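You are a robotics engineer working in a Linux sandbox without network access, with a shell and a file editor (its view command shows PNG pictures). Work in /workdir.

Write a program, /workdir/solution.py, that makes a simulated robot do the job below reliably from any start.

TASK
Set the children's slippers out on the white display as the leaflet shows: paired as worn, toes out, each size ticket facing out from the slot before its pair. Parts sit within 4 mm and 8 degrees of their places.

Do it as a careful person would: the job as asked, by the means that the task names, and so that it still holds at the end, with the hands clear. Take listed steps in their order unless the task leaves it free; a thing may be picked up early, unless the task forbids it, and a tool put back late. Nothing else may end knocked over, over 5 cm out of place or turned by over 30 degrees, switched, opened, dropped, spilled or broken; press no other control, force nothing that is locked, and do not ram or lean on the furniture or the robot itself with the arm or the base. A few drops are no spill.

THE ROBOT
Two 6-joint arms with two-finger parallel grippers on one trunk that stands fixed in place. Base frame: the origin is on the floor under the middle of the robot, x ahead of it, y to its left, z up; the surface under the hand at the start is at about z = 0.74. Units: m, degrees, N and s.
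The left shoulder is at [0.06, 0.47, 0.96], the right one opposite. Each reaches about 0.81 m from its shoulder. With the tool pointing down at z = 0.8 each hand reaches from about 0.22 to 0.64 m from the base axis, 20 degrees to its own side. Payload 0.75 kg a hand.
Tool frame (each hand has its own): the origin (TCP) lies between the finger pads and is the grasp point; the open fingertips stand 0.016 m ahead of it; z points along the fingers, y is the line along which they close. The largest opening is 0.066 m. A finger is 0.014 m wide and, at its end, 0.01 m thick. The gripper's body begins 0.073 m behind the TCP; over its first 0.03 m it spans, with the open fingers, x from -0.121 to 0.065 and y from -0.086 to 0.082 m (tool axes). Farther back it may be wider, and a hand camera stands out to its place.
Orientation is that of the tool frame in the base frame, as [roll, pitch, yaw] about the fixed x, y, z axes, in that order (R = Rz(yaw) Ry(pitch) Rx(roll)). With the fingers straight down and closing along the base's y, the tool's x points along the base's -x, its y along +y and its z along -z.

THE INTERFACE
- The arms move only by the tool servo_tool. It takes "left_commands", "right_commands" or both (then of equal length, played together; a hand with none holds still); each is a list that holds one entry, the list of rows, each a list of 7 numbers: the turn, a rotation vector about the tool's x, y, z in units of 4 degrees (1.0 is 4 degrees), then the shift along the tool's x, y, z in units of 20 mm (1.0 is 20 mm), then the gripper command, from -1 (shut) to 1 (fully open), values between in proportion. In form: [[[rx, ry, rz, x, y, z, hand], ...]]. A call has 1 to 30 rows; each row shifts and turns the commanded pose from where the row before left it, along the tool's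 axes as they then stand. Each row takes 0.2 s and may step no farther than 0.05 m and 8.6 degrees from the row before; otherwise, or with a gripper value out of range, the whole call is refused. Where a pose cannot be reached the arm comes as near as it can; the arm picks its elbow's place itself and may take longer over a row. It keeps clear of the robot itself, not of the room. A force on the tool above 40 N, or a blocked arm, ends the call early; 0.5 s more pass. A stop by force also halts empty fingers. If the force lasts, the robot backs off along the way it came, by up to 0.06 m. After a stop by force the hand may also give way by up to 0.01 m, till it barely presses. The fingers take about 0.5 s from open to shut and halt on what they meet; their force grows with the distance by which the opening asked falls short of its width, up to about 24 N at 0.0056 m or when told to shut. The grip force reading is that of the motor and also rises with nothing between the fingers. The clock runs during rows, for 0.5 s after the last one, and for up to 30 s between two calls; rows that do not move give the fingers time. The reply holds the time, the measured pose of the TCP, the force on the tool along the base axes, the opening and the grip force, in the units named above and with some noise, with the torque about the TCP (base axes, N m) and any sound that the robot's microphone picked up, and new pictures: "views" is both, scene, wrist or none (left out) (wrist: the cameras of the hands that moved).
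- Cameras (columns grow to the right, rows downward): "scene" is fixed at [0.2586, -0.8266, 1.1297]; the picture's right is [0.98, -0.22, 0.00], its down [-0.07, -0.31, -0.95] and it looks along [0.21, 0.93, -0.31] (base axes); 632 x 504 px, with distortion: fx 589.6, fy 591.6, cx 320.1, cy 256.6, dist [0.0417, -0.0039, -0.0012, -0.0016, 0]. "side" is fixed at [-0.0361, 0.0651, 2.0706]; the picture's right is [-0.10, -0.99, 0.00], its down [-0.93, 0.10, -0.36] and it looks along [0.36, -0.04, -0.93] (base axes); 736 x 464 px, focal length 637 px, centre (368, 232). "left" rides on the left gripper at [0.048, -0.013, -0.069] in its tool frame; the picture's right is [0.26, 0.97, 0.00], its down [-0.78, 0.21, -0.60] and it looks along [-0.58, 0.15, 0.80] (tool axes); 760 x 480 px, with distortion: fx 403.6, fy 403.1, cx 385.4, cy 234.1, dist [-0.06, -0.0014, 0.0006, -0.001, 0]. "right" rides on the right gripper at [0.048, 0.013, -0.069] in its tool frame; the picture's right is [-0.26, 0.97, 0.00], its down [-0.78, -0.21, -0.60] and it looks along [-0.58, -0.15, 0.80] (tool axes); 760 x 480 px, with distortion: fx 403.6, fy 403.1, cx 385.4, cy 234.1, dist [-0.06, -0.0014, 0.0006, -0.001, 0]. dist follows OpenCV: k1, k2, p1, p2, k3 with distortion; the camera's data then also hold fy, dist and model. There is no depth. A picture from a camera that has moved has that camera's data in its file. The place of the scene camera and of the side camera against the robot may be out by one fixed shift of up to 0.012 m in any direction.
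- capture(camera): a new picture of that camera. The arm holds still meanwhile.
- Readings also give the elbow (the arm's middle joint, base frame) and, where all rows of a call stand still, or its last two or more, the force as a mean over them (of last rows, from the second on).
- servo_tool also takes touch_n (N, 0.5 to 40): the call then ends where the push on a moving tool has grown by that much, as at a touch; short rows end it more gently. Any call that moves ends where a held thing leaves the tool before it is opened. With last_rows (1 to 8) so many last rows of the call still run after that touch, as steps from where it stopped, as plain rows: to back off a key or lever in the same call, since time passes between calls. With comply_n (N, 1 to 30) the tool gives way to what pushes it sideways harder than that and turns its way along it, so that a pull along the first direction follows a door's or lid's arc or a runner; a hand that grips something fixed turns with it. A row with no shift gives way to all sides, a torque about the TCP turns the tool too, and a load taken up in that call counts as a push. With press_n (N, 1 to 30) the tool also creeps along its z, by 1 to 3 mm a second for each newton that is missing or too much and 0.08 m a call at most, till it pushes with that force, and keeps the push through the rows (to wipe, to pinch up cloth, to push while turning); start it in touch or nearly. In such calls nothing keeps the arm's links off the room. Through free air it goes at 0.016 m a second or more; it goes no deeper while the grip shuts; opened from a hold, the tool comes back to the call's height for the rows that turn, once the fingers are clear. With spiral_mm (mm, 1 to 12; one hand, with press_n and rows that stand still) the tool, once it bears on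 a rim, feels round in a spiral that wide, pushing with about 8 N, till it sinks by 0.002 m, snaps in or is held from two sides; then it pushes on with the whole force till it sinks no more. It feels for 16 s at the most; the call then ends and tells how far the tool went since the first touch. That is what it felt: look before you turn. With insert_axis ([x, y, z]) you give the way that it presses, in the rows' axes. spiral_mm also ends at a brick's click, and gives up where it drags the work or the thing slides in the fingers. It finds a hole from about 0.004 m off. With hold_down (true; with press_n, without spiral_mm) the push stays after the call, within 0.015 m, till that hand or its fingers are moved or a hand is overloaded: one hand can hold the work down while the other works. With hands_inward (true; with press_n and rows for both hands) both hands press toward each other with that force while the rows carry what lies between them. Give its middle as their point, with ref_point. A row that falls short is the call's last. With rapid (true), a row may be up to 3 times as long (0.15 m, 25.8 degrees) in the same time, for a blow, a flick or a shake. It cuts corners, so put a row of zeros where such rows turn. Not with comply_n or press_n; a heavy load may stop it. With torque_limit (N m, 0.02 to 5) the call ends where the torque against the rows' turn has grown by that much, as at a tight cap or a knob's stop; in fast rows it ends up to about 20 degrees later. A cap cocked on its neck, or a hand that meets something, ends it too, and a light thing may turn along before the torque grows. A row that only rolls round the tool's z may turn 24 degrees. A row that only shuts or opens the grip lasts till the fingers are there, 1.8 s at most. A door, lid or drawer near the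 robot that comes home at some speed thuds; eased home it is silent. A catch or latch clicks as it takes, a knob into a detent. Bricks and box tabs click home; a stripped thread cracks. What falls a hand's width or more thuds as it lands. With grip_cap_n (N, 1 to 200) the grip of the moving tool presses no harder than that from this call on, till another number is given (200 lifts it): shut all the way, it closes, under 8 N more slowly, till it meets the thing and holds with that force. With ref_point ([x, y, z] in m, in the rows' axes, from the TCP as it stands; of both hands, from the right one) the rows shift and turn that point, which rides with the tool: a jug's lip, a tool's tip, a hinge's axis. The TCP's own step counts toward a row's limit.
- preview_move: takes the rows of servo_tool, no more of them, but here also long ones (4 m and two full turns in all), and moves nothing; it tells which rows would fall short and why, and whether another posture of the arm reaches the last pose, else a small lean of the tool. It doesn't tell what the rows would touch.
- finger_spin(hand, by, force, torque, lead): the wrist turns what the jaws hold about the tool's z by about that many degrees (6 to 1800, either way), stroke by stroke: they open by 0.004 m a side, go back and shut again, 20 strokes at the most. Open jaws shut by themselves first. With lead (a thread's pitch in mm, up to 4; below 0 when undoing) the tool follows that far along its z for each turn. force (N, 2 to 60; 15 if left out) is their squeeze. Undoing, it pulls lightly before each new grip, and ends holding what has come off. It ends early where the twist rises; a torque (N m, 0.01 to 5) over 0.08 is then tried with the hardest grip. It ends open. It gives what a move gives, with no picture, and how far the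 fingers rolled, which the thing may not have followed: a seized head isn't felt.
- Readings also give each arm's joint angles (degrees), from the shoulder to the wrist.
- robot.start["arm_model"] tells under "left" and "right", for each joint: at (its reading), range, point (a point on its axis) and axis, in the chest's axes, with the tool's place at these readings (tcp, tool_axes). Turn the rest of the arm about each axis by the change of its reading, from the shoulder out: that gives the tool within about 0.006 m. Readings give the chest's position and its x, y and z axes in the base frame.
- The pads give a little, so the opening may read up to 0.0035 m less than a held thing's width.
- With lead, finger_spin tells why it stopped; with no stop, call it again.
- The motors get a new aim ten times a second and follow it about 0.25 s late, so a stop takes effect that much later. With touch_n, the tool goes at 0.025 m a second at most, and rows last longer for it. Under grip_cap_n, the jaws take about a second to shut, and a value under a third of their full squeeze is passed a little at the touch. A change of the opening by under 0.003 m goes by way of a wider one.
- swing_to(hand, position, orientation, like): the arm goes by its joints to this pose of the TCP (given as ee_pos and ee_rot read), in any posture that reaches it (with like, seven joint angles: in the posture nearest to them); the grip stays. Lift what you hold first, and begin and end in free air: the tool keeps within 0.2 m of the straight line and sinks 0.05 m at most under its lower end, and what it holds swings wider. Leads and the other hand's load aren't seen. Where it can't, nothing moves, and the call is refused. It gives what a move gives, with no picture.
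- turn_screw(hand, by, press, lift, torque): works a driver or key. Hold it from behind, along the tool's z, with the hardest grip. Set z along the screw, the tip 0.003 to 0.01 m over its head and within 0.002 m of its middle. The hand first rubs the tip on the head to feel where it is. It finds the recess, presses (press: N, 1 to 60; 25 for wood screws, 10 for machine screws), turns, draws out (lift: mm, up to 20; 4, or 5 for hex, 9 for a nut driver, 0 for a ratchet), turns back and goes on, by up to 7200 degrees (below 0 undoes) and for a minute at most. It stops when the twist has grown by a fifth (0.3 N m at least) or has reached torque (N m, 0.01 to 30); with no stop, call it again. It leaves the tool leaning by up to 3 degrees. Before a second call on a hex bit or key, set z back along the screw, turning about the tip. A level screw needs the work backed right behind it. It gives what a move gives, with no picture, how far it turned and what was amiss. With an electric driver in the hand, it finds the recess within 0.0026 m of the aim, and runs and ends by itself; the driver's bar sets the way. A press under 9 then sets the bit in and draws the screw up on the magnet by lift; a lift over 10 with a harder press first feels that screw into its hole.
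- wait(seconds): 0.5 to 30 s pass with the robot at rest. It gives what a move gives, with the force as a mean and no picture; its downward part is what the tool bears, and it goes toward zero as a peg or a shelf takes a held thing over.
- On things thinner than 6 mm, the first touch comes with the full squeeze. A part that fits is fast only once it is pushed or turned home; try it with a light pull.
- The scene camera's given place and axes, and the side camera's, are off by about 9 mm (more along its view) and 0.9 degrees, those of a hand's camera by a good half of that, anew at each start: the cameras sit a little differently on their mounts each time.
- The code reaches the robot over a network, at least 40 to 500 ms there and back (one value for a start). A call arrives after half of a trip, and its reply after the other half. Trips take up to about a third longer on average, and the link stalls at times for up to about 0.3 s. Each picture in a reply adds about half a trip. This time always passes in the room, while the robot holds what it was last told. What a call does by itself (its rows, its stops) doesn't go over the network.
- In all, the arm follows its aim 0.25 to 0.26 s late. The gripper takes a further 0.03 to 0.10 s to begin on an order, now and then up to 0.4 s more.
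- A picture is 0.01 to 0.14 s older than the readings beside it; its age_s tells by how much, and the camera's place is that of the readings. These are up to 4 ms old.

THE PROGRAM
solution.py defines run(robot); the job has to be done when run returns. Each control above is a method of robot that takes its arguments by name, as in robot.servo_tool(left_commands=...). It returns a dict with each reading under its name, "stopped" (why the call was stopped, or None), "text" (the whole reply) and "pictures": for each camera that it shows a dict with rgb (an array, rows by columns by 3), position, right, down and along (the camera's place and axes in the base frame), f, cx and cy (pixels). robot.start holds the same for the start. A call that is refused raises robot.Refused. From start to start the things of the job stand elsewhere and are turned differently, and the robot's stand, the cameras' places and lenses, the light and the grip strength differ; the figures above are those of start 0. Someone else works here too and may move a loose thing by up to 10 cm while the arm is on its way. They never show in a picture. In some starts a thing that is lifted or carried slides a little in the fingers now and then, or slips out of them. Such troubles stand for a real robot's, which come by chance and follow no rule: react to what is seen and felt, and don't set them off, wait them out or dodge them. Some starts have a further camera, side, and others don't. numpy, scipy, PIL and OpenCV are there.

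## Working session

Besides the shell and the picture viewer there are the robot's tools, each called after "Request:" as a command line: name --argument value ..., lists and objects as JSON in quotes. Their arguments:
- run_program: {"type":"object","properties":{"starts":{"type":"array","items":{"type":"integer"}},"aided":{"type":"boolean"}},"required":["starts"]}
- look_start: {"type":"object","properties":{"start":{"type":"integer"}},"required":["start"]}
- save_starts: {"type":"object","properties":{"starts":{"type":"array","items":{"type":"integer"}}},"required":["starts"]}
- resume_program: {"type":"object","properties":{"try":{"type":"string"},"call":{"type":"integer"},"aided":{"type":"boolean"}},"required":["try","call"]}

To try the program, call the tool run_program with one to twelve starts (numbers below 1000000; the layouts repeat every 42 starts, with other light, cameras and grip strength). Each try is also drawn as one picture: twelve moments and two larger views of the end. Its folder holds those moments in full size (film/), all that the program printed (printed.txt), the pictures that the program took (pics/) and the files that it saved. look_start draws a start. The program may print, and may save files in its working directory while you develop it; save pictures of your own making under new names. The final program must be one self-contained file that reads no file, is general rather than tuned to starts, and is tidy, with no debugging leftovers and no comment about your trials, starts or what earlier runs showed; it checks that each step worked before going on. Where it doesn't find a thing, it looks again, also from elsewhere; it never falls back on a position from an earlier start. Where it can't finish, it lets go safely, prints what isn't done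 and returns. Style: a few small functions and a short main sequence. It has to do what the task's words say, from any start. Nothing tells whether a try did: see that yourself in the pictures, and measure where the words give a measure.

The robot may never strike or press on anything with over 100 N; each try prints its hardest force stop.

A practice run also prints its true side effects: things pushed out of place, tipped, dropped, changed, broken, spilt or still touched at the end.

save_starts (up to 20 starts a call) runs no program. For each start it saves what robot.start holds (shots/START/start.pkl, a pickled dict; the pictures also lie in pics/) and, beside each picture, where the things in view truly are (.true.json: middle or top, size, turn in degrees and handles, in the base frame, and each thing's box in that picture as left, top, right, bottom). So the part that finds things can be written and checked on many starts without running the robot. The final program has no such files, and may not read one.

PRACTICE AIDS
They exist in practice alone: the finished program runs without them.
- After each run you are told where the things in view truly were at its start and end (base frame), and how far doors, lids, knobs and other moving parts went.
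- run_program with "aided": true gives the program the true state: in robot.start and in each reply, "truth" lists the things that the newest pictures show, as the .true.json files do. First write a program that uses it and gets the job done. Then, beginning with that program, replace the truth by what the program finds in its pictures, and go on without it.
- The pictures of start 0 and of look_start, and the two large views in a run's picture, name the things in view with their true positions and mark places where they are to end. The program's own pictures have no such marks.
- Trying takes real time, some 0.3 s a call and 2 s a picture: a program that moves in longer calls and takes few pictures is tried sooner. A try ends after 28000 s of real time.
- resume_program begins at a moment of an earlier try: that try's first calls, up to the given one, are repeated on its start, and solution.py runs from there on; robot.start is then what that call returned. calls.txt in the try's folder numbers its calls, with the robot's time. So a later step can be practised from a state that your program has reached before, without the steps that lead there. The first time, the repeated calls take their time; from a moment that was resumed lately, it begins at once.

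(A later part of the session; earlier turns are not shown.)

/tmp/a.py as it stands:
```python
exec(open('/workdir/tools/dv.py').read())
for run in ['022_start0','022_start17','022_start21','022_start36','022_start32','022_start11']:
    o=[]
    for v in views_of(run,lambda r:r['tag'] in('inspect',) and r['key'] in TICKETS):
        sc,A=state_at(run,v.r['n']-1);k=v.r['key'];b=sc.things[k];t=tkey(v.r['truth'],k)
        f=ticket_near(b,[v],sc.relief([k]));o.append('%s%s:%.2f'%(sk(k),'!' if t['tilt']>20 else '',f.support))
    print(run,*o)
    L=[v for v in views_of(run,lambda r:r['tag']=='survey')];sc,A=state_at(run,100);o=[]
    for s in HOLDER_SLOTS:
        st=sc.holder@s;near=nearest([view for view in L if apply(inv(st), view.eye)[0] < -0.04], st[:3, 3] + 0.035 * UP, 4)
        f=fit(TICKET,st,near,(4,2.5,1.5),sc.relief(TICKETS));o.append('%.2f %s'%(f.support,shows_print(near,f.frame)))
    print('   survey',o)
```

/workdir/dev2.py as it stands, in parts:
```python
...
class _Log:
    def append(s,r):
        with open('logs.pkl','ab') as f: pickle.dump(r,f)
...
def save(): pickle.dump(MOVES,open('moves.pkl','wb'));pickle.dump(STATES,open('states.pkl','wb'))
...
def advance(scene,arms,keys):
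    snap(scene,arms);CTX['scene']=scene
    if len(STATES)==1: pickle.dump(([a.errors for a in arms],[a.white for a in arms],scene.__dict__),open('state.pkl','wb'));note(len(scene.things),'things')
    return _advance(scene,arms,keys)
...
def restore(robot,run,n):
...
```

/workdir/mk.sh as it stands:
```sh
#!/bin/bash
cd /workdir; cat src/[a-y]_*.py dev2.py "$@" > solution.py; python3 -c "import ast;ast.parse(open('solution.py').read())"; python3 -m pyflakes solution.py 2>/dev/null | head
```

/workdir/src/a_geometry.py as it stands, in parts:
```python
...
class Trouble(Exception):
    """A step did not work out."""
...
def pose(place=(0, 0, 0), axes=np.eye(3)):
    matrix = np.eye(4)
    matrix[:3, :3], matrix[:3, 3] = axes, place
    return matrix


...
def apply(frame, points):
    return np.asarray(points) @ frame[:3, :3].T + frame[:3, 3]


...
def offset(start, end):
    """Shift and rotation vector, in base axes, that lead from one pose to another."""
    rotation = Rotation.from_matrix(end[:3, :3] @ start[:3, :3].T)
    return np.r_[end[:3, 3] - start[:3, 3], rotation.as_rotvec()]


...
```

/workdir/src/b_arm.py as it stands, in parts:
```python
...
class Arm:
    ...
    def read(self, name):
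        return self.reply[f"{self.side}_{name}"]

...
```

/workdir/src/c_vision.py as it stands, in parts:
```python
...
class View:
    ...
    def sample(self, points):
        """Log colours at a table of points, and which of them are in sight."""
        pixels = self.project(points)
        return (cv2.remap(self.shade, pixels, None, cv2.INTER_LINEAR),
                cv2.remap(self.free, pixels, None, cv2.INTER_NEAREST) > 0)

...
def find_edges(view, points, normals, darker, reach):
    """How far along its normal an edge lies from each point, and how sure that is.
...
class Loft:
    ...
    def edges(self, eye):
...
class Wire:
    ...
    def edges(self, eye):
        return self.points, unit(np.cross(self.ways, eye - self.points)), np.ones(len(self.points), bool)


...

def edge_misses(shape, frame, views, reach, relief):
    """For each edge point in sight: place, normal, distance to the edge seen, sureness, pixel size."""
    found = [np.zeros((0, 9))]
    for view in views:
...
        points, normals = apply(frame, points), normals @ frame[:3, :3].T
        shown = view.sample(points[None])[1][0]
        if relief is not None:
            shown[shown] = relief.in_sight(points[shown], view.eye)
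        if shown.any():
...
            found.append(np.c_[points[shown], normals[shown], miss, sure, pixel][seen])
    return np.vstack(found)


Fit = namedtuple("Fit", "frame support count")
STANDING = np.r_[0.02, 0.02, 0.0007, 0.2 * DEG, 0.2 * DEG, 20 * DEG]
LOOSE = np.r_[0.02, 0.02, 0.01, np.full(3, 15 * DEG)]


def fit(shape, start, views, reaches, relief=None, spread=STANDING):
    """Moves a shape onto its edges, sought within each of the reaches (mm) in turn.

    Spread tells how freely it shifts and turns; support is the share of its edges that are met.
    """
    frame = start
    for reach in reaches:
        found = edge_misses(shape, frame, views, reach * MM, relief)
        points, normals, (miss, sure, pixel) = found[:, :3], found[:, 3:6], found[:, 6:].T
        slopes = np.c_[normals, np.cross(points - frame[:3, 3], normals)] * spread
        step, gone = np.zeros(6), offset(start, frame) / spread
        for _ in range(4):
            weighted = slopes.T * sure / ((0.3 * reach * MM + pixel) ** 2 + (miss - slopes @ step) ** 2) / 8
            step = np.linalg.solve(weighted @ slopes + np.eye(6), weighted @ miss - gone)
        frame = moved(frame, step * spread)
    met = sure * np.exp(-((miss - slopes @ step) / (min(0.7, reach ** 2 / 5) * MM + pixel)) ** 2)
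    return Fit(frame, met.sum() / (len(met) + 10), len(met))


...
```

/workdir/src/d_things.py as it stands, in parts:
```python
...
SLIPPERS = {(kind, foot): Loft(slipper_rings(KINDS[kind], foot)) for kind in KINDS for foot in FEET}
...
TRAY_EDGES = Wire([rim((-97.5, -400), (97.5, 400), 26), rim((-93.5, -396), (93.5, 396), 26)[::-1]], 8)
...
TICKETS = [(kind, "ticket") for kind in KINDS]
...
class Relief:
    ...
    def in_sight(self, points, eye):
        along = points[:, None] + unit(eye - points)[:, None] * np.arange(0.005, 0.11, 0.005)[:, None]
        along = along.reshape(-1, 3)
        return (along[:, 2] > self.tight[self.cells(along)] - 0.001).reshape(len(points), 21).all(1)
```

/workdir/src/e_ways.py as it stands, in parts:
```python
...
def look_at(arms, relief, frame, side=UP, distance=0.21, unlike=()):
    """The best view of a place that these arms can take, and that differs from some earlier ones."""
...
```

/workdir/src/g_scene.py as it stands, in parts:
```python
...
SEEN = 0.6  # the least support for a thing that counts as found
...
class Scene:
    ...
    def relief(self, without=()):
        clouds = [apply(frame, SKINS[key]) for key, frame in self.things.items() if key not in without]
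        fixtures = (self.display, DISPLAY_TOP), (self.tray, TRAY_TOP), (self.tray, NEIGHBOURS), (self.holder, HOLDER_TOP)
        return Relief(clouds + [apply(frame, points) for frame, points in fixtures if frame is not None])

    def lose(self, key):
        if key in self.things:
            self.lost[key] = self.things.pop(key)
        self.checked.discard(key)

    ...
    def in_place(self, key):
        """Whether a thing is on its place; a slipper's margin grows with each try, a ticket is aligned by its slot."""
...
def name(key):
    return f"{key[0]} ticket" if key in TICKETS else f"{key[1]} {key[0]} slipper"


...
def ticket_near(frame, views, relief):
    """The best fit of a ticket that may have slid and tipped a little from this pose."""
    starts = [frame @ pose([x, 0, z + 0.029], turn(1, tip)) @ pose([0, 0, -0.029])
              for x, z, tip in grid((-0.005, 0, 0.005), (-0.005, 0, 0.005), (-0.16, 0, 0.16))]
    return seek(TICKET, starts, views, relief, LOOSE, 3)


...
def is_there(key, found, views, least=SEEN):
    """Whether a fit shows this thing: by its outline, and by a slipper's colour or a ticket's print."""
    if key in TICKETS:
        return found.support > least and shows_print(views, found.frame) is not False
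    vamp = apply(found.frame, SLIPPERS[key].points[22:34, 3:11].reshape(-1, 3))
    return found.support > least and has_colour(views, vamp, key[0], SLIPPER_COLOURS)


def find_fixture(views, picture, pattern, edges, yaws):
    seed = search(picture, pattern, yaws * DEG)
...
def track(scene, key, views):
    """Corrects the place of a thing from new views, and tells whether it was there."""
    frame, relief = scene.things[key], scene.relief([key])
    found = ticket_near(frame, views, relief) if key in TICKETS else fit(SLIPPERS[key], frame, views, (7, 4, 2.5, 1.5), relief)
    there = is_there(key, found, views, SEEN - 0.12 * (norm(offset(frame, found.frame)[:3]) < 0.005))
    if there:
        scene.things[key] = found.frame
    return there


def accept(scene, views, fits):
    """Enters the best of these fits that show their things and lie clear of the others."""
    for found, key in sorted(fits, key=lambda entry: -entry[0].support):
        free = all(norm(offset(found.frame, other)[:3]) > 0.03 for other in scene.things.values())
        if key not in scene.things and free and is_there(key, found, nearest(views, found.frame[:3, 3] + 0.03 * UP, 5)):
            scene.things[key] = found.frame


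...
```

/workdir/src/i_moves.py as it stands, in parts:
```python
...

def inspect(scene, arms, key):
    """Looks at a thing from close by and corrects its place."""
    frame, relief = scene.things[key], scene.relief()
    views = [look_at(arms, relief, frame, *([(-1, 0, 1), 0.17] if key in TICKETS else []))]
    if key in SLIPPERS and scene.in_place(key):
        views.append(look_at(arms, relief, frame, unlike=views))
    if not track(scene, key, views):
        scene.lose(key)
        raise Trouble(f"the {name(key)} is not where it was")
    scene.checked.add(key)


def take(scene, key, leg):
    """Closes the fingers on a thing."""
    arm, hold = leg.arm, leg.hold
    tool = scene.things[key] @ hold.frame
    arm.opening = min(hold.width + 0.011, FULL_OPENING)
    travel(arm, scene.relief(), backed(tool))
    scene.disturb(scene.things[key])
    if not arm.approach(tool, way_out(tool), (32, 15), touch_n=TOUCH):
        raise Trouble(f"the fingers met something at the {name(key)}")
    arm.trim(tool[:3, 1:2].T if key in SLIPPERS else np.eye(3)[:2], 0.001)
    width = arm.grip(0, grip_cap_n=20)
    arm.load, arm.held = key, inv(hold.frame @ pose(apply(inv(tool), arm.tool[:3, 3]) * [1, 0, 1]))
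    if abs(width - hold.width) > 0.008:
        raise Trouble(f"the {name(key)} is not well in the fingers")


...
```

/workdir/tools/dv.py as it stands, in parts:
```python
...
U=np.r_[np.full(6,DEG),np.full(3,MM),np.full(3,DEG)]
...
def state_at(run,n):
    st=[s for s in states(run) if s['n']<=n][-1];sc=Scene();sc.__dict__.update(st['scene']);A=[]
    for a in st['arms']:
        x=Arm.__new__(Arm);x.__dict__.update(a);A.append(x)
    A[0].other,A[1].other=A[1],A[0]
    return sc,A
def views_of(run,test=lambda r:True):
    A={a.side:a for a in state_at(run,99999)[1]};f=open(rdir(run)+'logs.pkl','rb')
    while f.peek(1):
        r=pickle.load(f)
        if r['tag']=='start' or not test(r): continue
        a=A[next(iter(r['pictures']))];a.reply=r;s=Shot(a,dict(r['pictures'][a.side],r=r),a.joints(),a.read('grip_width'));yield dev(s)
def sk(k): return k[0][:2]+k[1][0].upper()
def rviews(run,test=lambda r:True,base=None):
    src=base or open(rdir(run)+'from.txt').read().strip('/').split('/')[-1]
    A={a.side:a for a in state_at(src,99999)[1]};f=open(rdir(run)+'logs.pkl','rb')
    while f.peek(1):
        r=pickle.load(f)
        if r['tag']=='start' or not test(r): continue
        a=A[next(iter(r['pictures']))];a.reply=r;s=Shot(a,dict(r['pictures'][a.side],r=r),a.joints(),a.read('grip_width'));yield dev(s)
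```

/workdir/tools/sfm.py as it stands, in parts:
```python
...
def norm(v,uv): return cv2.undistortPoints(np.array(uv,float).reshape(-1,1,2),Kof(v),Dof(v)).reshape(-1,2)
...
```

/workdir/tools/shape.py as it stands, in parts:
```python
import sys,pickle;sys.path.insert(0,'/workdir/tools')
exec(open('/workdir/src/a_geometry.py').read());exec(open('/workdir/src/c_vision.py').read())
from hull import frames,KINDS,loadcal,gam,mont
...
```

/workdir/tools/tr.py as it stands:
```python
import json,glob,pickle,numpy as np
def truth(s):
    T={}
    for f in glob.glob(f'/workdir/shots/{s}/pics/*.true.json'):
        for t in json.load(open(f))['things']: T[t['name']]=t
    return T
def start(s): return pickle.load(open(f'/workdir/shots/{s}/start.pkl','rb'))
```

View /workdir/v/t23d.png

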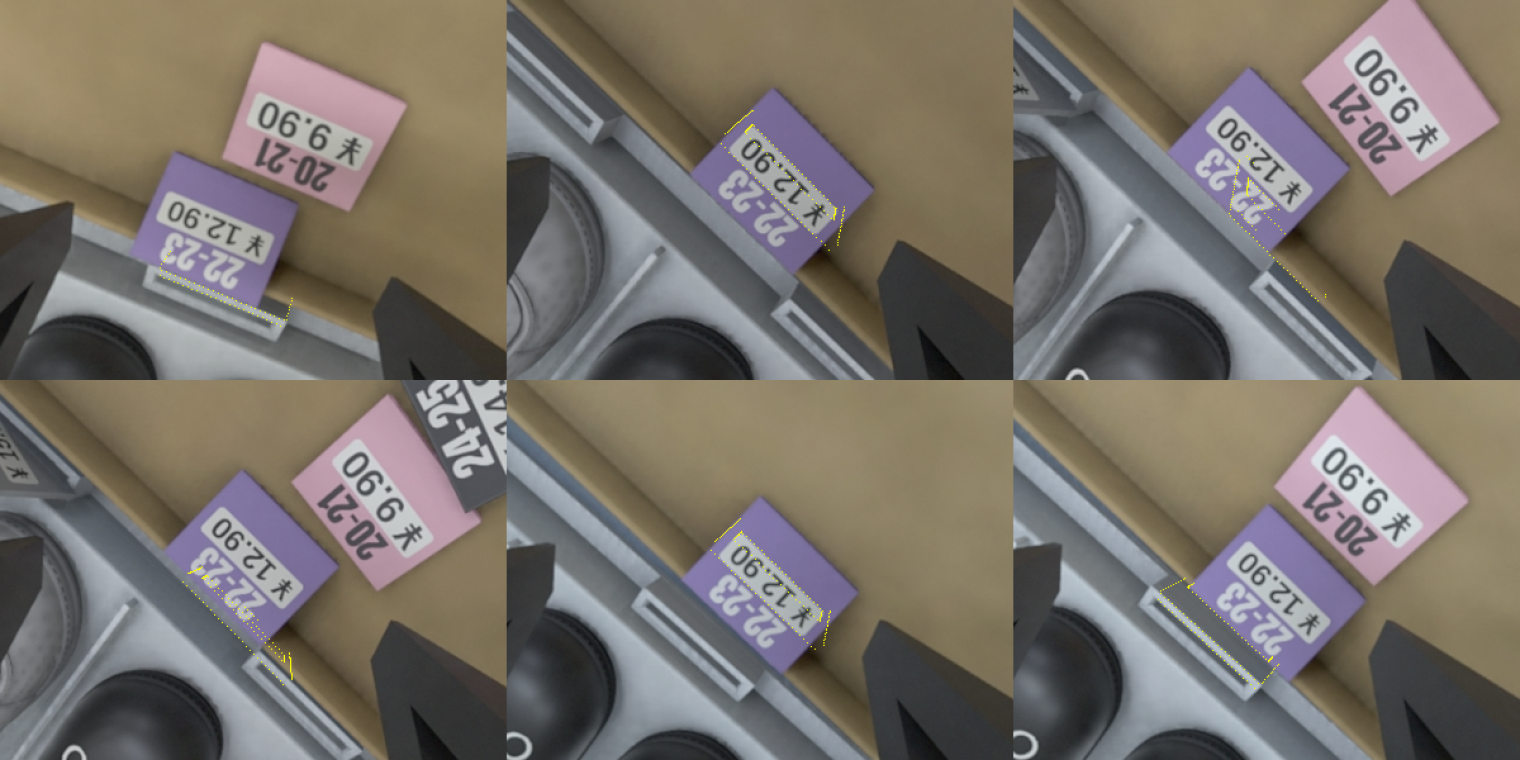

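```bash
cd /workdir; python3 - <<'E'
p='src/c_vision.py';s=open(p).read()
a=s.index('def edge_misses');b=s.index('STANDING =')
s=s[:a]+'''def edge_misses(shape, frame, views, reach, relief):
    """For each edge point in sight: place, normal, distance to the edge seen, sureness, pixel size.

    Also tells how many there would be if nothing stood in front of them.
    """
    found, offered = [np.zeros((0, 9))], 0
    for view in views:
        points, normals, darker = shape.edges(apply(inv(frame), view.eye))
        points, normals = apply(frame, points), normals @ frame[:3, :3].T
        shown = view.sample(points[None])[1][0]
        offered += shown.sum()
        if relief is not None:
            shown[shown] = relief.in_sight(points[shown], view.eye)
        if shown.any():
            miss, sure, seen, pixel = find_edges(view, points[shown], normals[shown], darker[shown], reach)
            found.append(np.c_[points[shown], normals[shown], miss, sure, pixel][seen])
    return np.vstack(found), offered


Fit = namedtuple("Fit", "frame support")
'''+s[b:]
s=s.replace("found = edge_misses(shape","found, offered = edge_misses(shape")
s=s.replace("return Fit(frame, met.sum() / (len(met) + 10), len(met))","return Fit(frame, met.sum() / (max(len(met), 0.6 * offered) + 10))")
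open(p,'w').write(s)
E
python3 /tmp/a.py; cat > /tmp/c.py <<'E'
exec(open('/workdir/tools/dv.py').read())
for run in ['022_start0','022_start21','022_start36']:
    o=[]
    for v in views_of(run,lambda r:r['tag'] in('inspect',) and r['key'] in SLIPPERS and r['n']<520):
        sc,A=state_at(run,v.r['n']-1);k=v.r['key']
        if k not in sc.things: continue
        rel=sc.relief([k]);f=fit(SLIPPERS[k],sc.things[k],[v],(7,4,2.5,1.5),rel);m,off=edge_misses(SLIPPERS[k],f.frame,[v],.0015,rel)
        o.append('%s:%.2f/%.2f'%(sk(k),f.support,len(m)/off))
    print(run,*o)
E
python3 /tmp/c.py
```

```text
022_start0 puT:0.91 grT:0.89 piT:0.82 piT!:0.56 blT:0.91
   survey ['0.88 True', '0.91 True', '0.79 True', '0.94 True']
022_start17 puT:0.92 grT:0.92 piT:0.90 piT!:0.62 blT:0.92
   survey ['0.90 True', '0.92 True', '0.86 True', '0.92 True']
022_start21 puT:0.90 puT!:0.70 grT:0.89 piT:0.85 piT!:0.56 blT:0.90 blT!:0.64
   survey ['0.87 True', '0.91 True', '0.80 True', '0.92 True']
022_start36 puT:0.91 puT!:0.73 grT:0.90 piT:0.88 piT!:0.67 blT:0.84
   survey ['0.91 True', '0.92 True', '0.82 True', '0.83 True']
022_start32 puT:0.92 grT:0.92 piT:0.86 blT:0.87
   survey ['0.90 True', '0.90 True', '0.75 True', '0.92 True']
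022_start11 puT:0.92 grT:0.92
   survey ['0.91 True', '0.93 True', '0.82 True', '0.90 True']
022_start0 puL:0.77/1.00 puL:0.75/0.97 puL:0.74/1.00 puR:0.80/1.00 puR:0.79/1.00 puR:0.72/0.99 puR:0.75/1.00 piL:0.83/0.95 piL:0.77/1.00 piL:0.75/0.98 piR:0.84/1.00 piR:0.77/0.99 piR:0.74/1.00 blL:0.72/1.00 blL:0.67/1.00 blL:0.74/0.99 blL:0.70/1.00 blR:0.72/1.00 blR:0.74/0.99 blR:0.75/0.99 blR:0.75/0.97 blR:0.74/0.99 blR:0.81/1.00 grR:0.71/1.00 grR:0.71/0.98 grR:0.66/0.98 grR:0.67/1.00 grL:0.72/1.00 grL:0.61/1.00 grL:0.60/1.00
022_start21 puL:0.78/1.00 puL:0.72/1.00 puL:0.71/0.97 puR:0.77/0.99 puR:0.78/1.00 puR:0.71/1.00 puR:0.66/0.97 piL:0.81/1.00 piL:0.70/1.00 piL:0.73/0.97 piR:0.79/1.00 piR:0.72/1.00 piR:0.72/0.99 blL:0.67/0.96 blL:0.69/1.00 blL:0.76/1.00 blL:0.80/1.00 blL:0.83/1.00 blL:0.75/1.00 blL:0.82/1.00 blL:0.82/1.00 blL:0.75/1.00 blL:0.80/1.00 blL:0.81/1.00 blL:0.82/0.98 grR:0.70/1.00 grR:0.68/1.00 grR:0.48/1.00 grR:0.54/0.99 blL:0.81/1.00 blL:0.76/0.98 blL:0.82/1.00 grR:0.63/1.00 grR:0.55/0.99 grR:0.66/0.99 blR:0.77/1.00 blR:0.73/1.00 blR:0.78/1.00 grL:0.69/1.00 grL:0.52/0.87 grL:0.60/1.00 grL:0.50/0.91 grL:0.60/0.99
022_start36 puL:0.74/1.00 puL:0.76/1.00 puL:0.69/0.94 puR:0.77/0.96 puR:0.74/1.00 puR:0.74/1.00 puR:0.67/0.96 piL:0.83/1.00 piL:0.78/1.00 piL:0.72/1.00 piL:0.72/1.00 piR:0.82/1.00 piR:0.28/1.00 piR:0.31/0.97 piR:0.70/1.00 piR:0.74/1.00 piR:0.74/0.98 blL:0.70/0.98 blL:0.74/0.96 blL:0.71/0.98 blL:0.80/1.00 grR:0.73/1.00 grR:0.69/1.00 grR:0.67/1.00 grR:0.56/1.00 grR:0.67/0.95 grR:0.64/0.98 grR:0.59/0.97 grR:0.65/0.92 grR:0.66/0.98 grR:0.65/0.98 grL:0.68/0.98 grL:0.58/0.99 grL:0.62/1.00 blR:0.68/1.00 blR:0.74/0.99 blR:0.71/1.00 blR:0.74/1.00 blR:0.75/1.00
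```

```bash
cd /workdir; sed -i 's/0.6 \* offered/0.75 * offered/' src/c_vision.py; python3 /tmp/a.py; python3 - <<'E'
p='src/g_scene.py';s=open(p).read()
s=s.replace('''    found = ticket_near(frame, views, relief) if key in TICKETS else fit(SLIPPERS[key], frame, views, (7, 4, 2.5, 1.5), relief)
    there = is_there(key, found, views, SEEN - 0.12 * (norm(offset(frame, found.frame)[:3]) < 0.005))
''','''    if key in TICKETS:
        found, least = ticket_near(frame, views, relief), 0.72
    else:
        found = fit(SLIPPERS[key], frame, views, (7, 4, 2.5, 1.5), relief)
        least = 0.48 if norm(offset(frame, found.frame)[:3]) < 0.005 else SEEN
    there = is_there(key, found, views, least)
''')
open(p,'w').write(s)
E
cat > x2.py <<'E'

def run(robot):
    spy,scene,arms=restore(robot,CTX.get('base','022'),0)
    try:
        for _ in range(16):
            if not advance(scene,arms,TICKETS): break
    except Trouble as t: print(t)
    except Exception: traceback.print_exc()
    finally: save()
E
./mk.sh x2.py
```

```text
022_start0 puT:0.91 grT:0.89 piT:0.82 piT!:0.51 blT:0.91
   survey ['0.88 True', '0.91 True', '0.79 True', '0.94 True']
022_start17 puT:0.92 grT:0.92 piT:0.90 piT!:0.61 blT:0.92
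   survey ['0.90 True', '0.92 True', '0.86 True', '0.92 True']
022_start21 puT:0.90 puT!:0.70 grT:0.89 piT:0.85 piT!:0.46 blT:0.90 blT!:0.44
   survey ['0.87 True', '0.91 True', '0.80 True', '0.92 True']
022_start36 puT:0.91 puT!:0.73 grT:0.90 piT:0.88 piT!:0.62 blT:0.84
   survey ['0.91 True', '0.92 True', '0.82 True', '0.83 True']
022_start32 puT:0.92 grT:0.92 piT:0.86 blT:0.87
   survey ['0.90 True', '0.90 True', '0.75 True', '0.92 True']
022_start11 puT:0.92 grT:0.92
   survey ['0.91 True', '0.93 True', '0.82 True', '0.90 True']
```

Request:
resume_program --try "022_start0" --call 372 --aided true

```text
start 0: the program ran to its end; ended at 1117 s after 164 calls; force stops 0; side effects: none; picture: runs/024_start0/film.png
truly, at the start (base frame, m): small right-foot pink mule middle [0.387, 0.242, 0.765], turned -95.0 degrees; small left-foot pink mule middle [0.388, -0.049, 0.765], turned 96.0 degrees; pink size ticket middle [0.597, -0.337, 0.767], turned -90.0 degrees; small right-foot purple rabbit slipper middle [0.388, -0.242, 0.768], turned 85.0 degrees; small left-foot purple rabbit slipper middle [0.387, 0.049, 0.768], turned -86.0 degrees; purple size ticket middle [0.525, -0.338, 0.767], turned -90.0 degrees; small right-foot black cat slipper middle [0.388, -0.146, 0.769], turned -93.0 degrees; small left-foot black cat slipper middle [0.387, 0.339, 0.77], turned 94.0 degrees; black size ticket middle [0.633, -0.337, 0.767], turned -90.0 degrees; small right-foot grey bear slipper middle [0.387, 0.146, 0.773], turned 88.0 degrees; small left-foot grey bear slipper middle [0.388, -0.339, 0.773], turned -88.0 degrees; grey size ticket middle [0.561, -0.338, 0.767], turned -90.0 degrees; long carton tray middle [0.387, 0.0, 0.753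], turned -90.0 degrees; ticket holder middle [0.579, -0.338, 0.75], turned -90.0 degrees
truly, at the end (base frame, m): small right-foot pink mule middle [0.605, 0.348, 0.791], turned -96.0 degrees; small left-foot pink mule middle [0.604, 0.277, 0.791], turned -84.0 degrees; pink size ticket middle [0.507, 0.312, 0.765], turned -90.0 degrees; small right-foot purple rabbit slipper middle [0.606, 0.191, 0.794], turned -93.0 degrees; small left-foot purple rabbit slipper middle [0.607, 0.123, 0.794], turned -90.0 degrees; purple size ticket middle [0.507, 0.154, 0.765], turned -90.0 degrees; small right-foot black cat slipper middle [0.606, 0.031, 0.795], turned -95.0 degrees; small left-foot black cat slipper middle [0.605, -0.042, 0.796], turned -87.0 degrees; black size ticket middle [0.507, -0.004, 0.765], turned -90.0 degrees; small right-foot grey bear slipper middle [0.605, -0.124, 0.799], turned -93.0 degrees; small left-foot grey bear slipper middle [0.607, -0.198, 0.799], turned -87.0 degrees; grey size ticket middle [0.505, -0.162, 0.765], turned -90.0 degrees; long carton tray middle [0.39, 0.001, 0.753], turned -90.0 degrees; red-dot baby slipper middle [0.36, 0.475, 0.756], turned -87.0 degrees; pink gift box right front ear middle [0.312, 0.633, 0.741], turned to -0.0 degrees (shut 90.0, open 0.0); pink gift box right inner wall middle [0.403, 0.559, 0.741], turned to 0.0 degrees (shut 90.0, open 0.0)
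truly, parts that move: pink gift box right front ear turns from 90 (shut) to 0 (open) degrees: -0 at the start, -0 to -0 on the way, -0 at the end; pink gift box right inner wall turns from 90 (shut) to 0 (open) degrees: 0 at the start, 0 to 0 on the way, 0 at the end; pink gift box right wall top turns from 90 (shut) to 0 (open) degrees: 0 at the start, 0 to 0 on the way, 0 at the end
```

```bash
cd /workdir; cat runs/024_start0/notes.txt; cat runs/024_start0/printed.txt
```

```text
372 803 restored /workdir/runs/022_start0/ 372 gap 0.90
372 803 12 things
375 812   seen puT change [0.8, -0.2, 1.0, -0.3, 0.1, -1.7]
375 812 carry puT right -30/0 [ 0.527 -0.333  0.747] -> [0.474 0.004 0.743]
385 832     gauge slip [-2.6, 0.2, 0.7, 1.5, 3.7, 1.3] 
395 855   seen puT change [3.4, 2.8, 1.5, -0.1, -4.1, -1.2]
395 855 carry puT left -30/0 [0.477 0.007 0.745] -> [0.501 0.158 0.743]
408 876     gauge slip [0.6, -0.1, 0.3, 0.0, -0.6, 0.4] 
416 886     gauge slip [-0.3, -0.0, 0.0, -0.3, 0.7, -0.7] mouth [0.6, -0.1, -10.3, -0.4, 0.7, -1.1] 
421 894   seen puT change [1.1, 0.4, 0.5, 0.1, 1.0, 0.1] ERR [1.1, 0.4, 0.5, 0.1, 1.0, 0.1] True
425 906   seen grT change [-3.7, -1.0, 0.7, -0.8, -3.6, -1.2]
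425 906 carry grT right -25/0 [ 0.56  -0.333  0.747] -> [ 0.505 -0.158  0.744]
434 923     gauge slip [-0.7, 0.4, -0.3, 1.2, -0.1, 1.4] 
445 937     gauge slip [-0.3, 0.2, 0.2, 0.4, 0.1, 0.8] mouth [-0.2, -0.6, -5.9, -0.0, 0.5, 0.7]  the force on the tool changed by as muc
447 948     gauge slip [2.2, 0.0, 0.2, 0.1, -3.8, 1.2] mouth [0.8, -0.2, -13.1, 0.8, -4.2, 1.2]  it sank and bears again, or is held fro
453 958   seen grT change [1.1, -0.5, 0.4, -0.0, -3.7, -0.1] ERR [1.1, -0.5, 0.4, -0.0, -3.7, -0.1] True
456 964   seen piT change [-6.1, -1.0, -0.2, -0.4, -0.0, 0.0]
459 969   seen piT change [4.3, -0.3, 3.8, -1.0, -11.8, -1.4]
462 975   seen piT change [-3.8, 0.5, -3.6, 1.3, 11.0, 1.7]
465 982   seen piT change [-0.7, 0.0, -0.2, -0.1, 1.1, 0.1]
465 982 carry piT right -35/0 [ 0.593 -0.332  0.747] -> [0.474 0.004 0.743]
474 1001     gauge slip [-1.8, -0.0, 0.3, 0.8, 1.4, 0.8] 
485 1025   seen piT change [2.6, 1.6, 1.6, -0.1, -0.3, -0.6]
485 1025 carry piT left -30/0 [0.477 0.006 0.745] -> [0.5   0.316 0.743]
494 1044     gauge slip [1.5, 0.2, 0.5, 0.3, -2.0, 0.5] 
499 1050     gauge slip [-0.4, -0.1, 0.2, -0.1, 0.3, -0.4] mouth [0.3, 0.7, -11.5, 0.0, 0.2, -0.3] 
504 1058   seen piT change [1.2, 0.8, 1.0, -0.1, 0.2, 1.1] ERR [1.2, 0.8, 1.0, -0.1, 0.2, 1.1] True
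508 1070   seen blT change [-7.7, -2.2, -0.5, -0.7, -3.3, -0.2]
511 1074   seen blT change [0.3, 1.0, -0.2, 1.3, -0.3, 1.7]
511 1074 carry blT right -35/0 [ 0.628 -0.332  0.746] -> [0.503 0.    0.744]
522 1096     gauge slip [-1.7, -0.9, 0.4, -1.2, -0.2, -2.0] 
531 1107     gauge slip [-0.5, 0.0, -0.1, 0.1, 1.1, 0.8] mouth [-0.1, -0.4, -10.6, -0.4, 1.4, 0.7] 
536 1116   seen blT change [-0.3, -0.2, 0.4, -0.2, 3.2, -0.3] ERR [-0.3, -0.2, 0.4, -0.2, 3.2, -0.3] True
```

View /workdir/runs/024_start0/film.png

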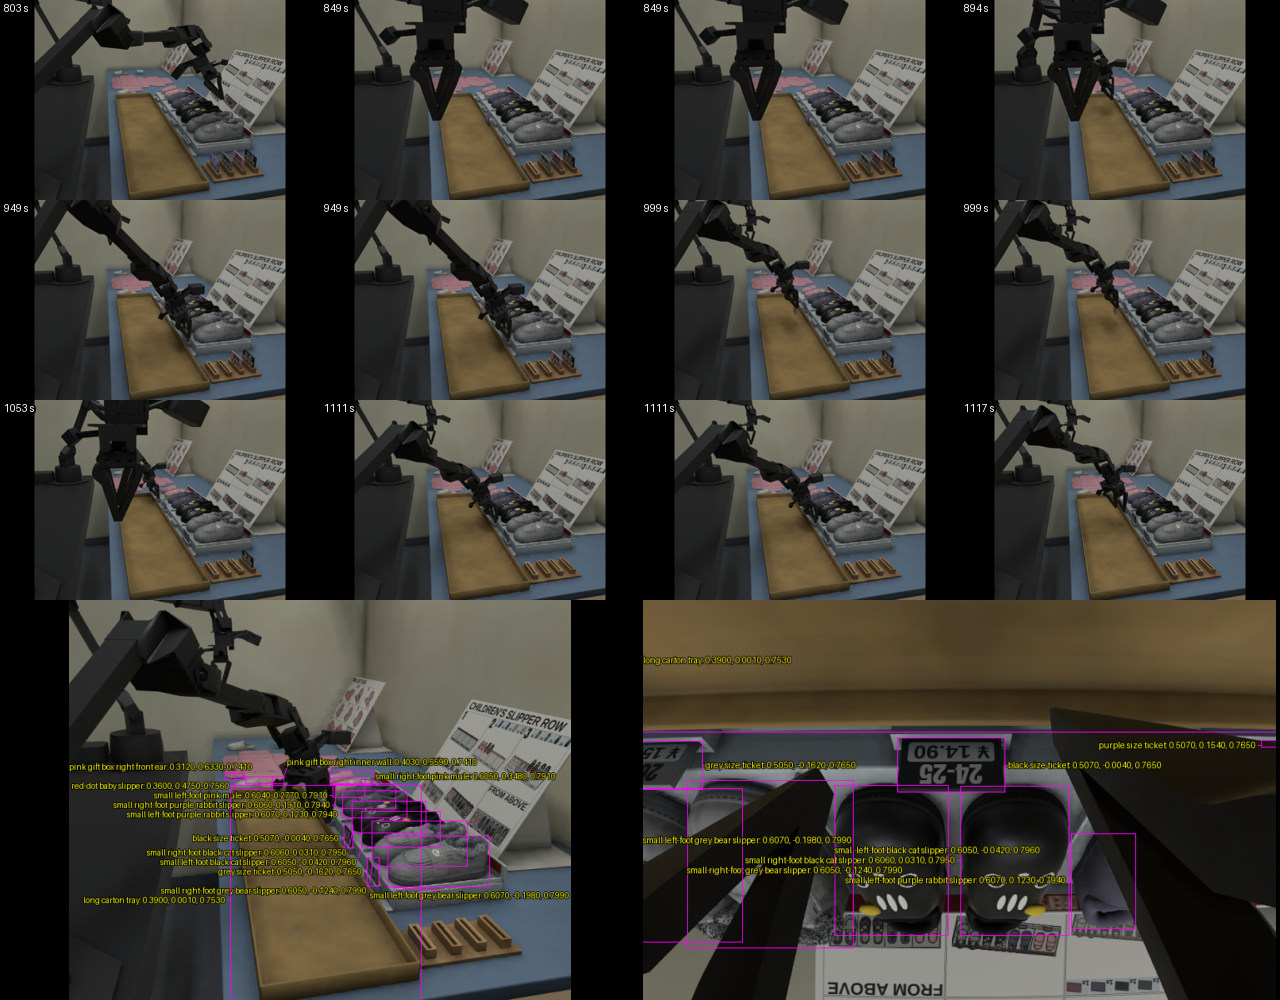

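```bash
cd /workdir
python3 - <<'E'
p='src/i_moves.py';s=open(p).read()
a=s.index('def inspect');b=s.index('def take')
s=s[:a]+'''def inspect(scene, arms, key):
    """Looks at a thing from close by and corrects its place."""
    frame, relief = scene.things[key], scene.relief()
    if key in TICKETS:
        middle = frame @ pose([0, 0, 0.021]) @ pose(-0.025 * frame[2, :3], frame[:3, :3].T)
        views = [look_at(arms, relief, middle, (-1, 0, rise), 0.17) for rise in (3, 1)]
    else:
        views = [look_at(arms, relief, frame)]
        views += [look_at(arms, relief, frame, unlike=views)] if scene.in_place(key) else []
    track_tray(scene, views)
    if not track(scene, key, views):
        scene.lose(key)
        raise Trouble(f"the {name(key)} is not where it was")
    scene.checked.add(key)


'''+s[b:]
s=s.replace('''        middle = frame @ pose([0, 0, 0.021]) @ pose(-0.025 * frame[2, :3], frame[:3, :3].T)
        views = [look_at(arms, relief, middle, (-1, 0, rise), 0.17) for rise in (3, 1)]''','''        views = [look_at(arms, relief, pose(frame[:3, 3]), (-1, 0, rise), 0.17) for rise in (3, 1)]''')
open(p,'w').write(s)
p='src/g_scene.py';s=open(p).read()
s=s.replace('''def accept(''','''def track_tray(scene, views):
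    """Follows the light tray, which creeps when it is touched."""
    found = fit(TRAY_EDGES, scene.tray, views, (3, 2, 1.5), scene.relief(), STANDING * [0.1, 0.03, 0.1, 0.1, 0.1, 0.01])
    if found.support > SEEN:
        scene.tray = found.frame


def accept(''')
open(p,'w').write(s)
E
cat > /tmp/a.py <<'E'
exec(open('/workdir/tools/dv.py').read())
sc,A=state_at('022_start0',100);t0=sc.tray
for v in views_of('022_start0',lambda r:r['tag']=='inspect' and r['n']<380):
    s2,_=state_at('022_start0',v.r['n']-1);s2.tray=sc.tray
    f=fit(TRAY_EDGES, sc.tray, [v], (3, 2, 1.5), s2.relief(), STANDING * [0.1, 0.03, 0.1, 0.1, 0.1, 0.01]);track_tray(s2,[v]);sc.tray=s2.tray
    print(v.r['n'],'%.2f'%f.support,(offset(t0,sc.tray)/U[6:]).round(1),[t['centre'] for t in v.r['truth'] if 'tray' in t['name']])
sc,A=state_at('022_start0',372);sc.tray=s2.tray
for v in rviews('024_start0',lambda r:r['tag']=='inspect'):
    f=fit(TRAY_EDGES, sc.tray, [v], (3, 2, 1.5), sc.relief(), STANDING * [0.1, 0.03, 0.1, 0.1, 0.1, 0.01]);track_tray(sc,[v])
    print(v.r['n'],'%.2f'%f.support,(offset(t0,sc.tray)/U[6:]).round(1),[t['centre'] for t in v.r['truth'] if 'tray' in t['name']])
E
python3 /tmp/a.py
```

```text
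88 0.89 [0.4 0.  0.  0.  0.  0. ] [[0.387, 0.0, 0.753]]
105 0.80 [ 0.2  0.   0.   0.  -0.   0. ] [[0.388, 0.0, 0.753]]
108 0.86 [-0.1  0.   0.   0.  -0.   0. ] [[0.388, 0.0, 0.753]]
112 0.81 [ 0.1  0.2 -0.   0.  -0.   0. ] [[0.388, 0.0, 0.753]]
130 0.89 [ 0.4  0.2 -0.   0.  -0.   0. ] [[0.387, 0.0, 0.753]]
145 0.76 [-0.   0.2  0.   0.  -0.   0.1] [[0.388, 0.0, 0.753]]
148 0.85 [-0.2  0.2  0.   0.  -0.   0.1] [[0.388, 0.0, 0.753]]
151 0.83 [ 0.2  0.2  0.   0.  -0.   0. ] [[0.388, 0.0, 0.753]]
170 0.78 [ 0.   0.2  0.   0.  -0.   0. ] []
173 0.85 [-0.4  0.2  0.   0.  -0.   0. ] []
176 0.86 [ 0.2  0.2  0.   0.  -0.   0.1] [[0.388, 0.0, 0.753]]
197 0.84 [ 0.2  0.1  0.   0.  -0.   0.1] []
200 0.83 [-0.2  0.1  0.   0.  -0.   0.1] []
203 0.84 [ 0.3  0.1  0.   0.  -0.   0.1] []
223 0.79 [ 0.5  0.1  0.   0.  -0.   0. ] [[0.388, 0.0, 0.753]]
242 0.76 [ 0.1  0.1  0.   0.  -0.   0. ] [[0.388, 0.0, 0.753]]
245 0.82 [-0.4  0.1  0.   0.  -0.   0. ] [[0.388, 0.0, 0.753]]
250 0.83 [ 0.6 -0.1  0.  -0.  -0.   0. ] [[0.388, 0.0, 0.753]]
276 0.76 [ 0.3 -0.1  0.  -0.  -0.   0. ] [[0.388, 0.0, 0.753]]
279 0.84 [ 0.3 -0.1  0.  -0.  -0.   0. ] [[0.388, 0.0, 0.753]]
282 0.84 [ 0.3 -0.1  0.  -0.  -0.   0.1] [[0.388, 0.0, 0.753]]
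301 0.83 [ 0.2 -0.1  0.  -0.  -0.   0.1] [[0.388, 0.0, 0.753]]
305 0.82 [-0.  -0.1  0.  -0.  -0.   0.1] [[0.388, 0.0, 0.753]]
309 0.85 [ 0.1 -0.1  0.  -0.  -0.   0. ] [[0.388, 0.0, 0.753]]
329 0.80 [ 0.2 -0.1  0.  -0.  -0.   0. ] [[0.388, 0.0, 0.753]]
345 0.80 [-0.2 -0.1  0.  -0.  -0.   0. ] []
348 0.80 [-0.1 -0.1  0.  -0.  -0.   0. ] []
351 0.82 [-0.2  0.   0.  -0.  -0.   0. ] []
369 0.75 [-0.6  0.   0.  -0.  -0.  -0. ] []
372 0.69 [-0.4  0.   0.  -0.  -0.   0. ] []
375 0.75 [-0.   0.1  0.  -0.  -0.   0. ] []
375 0.77 [ 0.1  0.1  0.  -0.  -0.   0. ] []
395 0.64 [ 2.5  0.1  0.   0.  -0.  -0. ] [[0.39, 0.001, 0.753]]
421 0.86 [ 3.3  0.1  0.   0.  -0.  -0.1] [[0.39, 0.001, 0.753]]
425 0.00 [ 3.3  0.1  0.   0.  -0.  -0.1] []
453 0.73 [ 2.8  0.1  0.   0.  -0.  -0.1] [[0.39, 0.001, 0.753]]
456 0.00 [ 2.8  0.1  0.   0.  -0.  -0.1] []
459 0.00 [ 2.8  0.1  0.   0.  -0.  -0.1] []
462 0.00 [ 2.8  0.1  0.   0.  -0.  -0.1] []
465 0.00 [ 2.8  0.1  0.   0.  -0.  -0.1] []
485 0.69 [ 3.6  0.1  0.   0.  -0.  -0.1] [[0.39, 0.001, 0.753]]
504 0.70 [ 3.4  0.3  0.   0.  -0.  -0.1] []
508 0.00 [ 3.4  0.3  0.   0.  -0.  -0.1] []
511 0.00 [ 3.4  0.3  0.   0.  -0.  -0.1] []
536 0.70 [ 3.1  0.3  0.   0.  -0.  -0. ] [[0.39, 0.001, 0.753]]
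```

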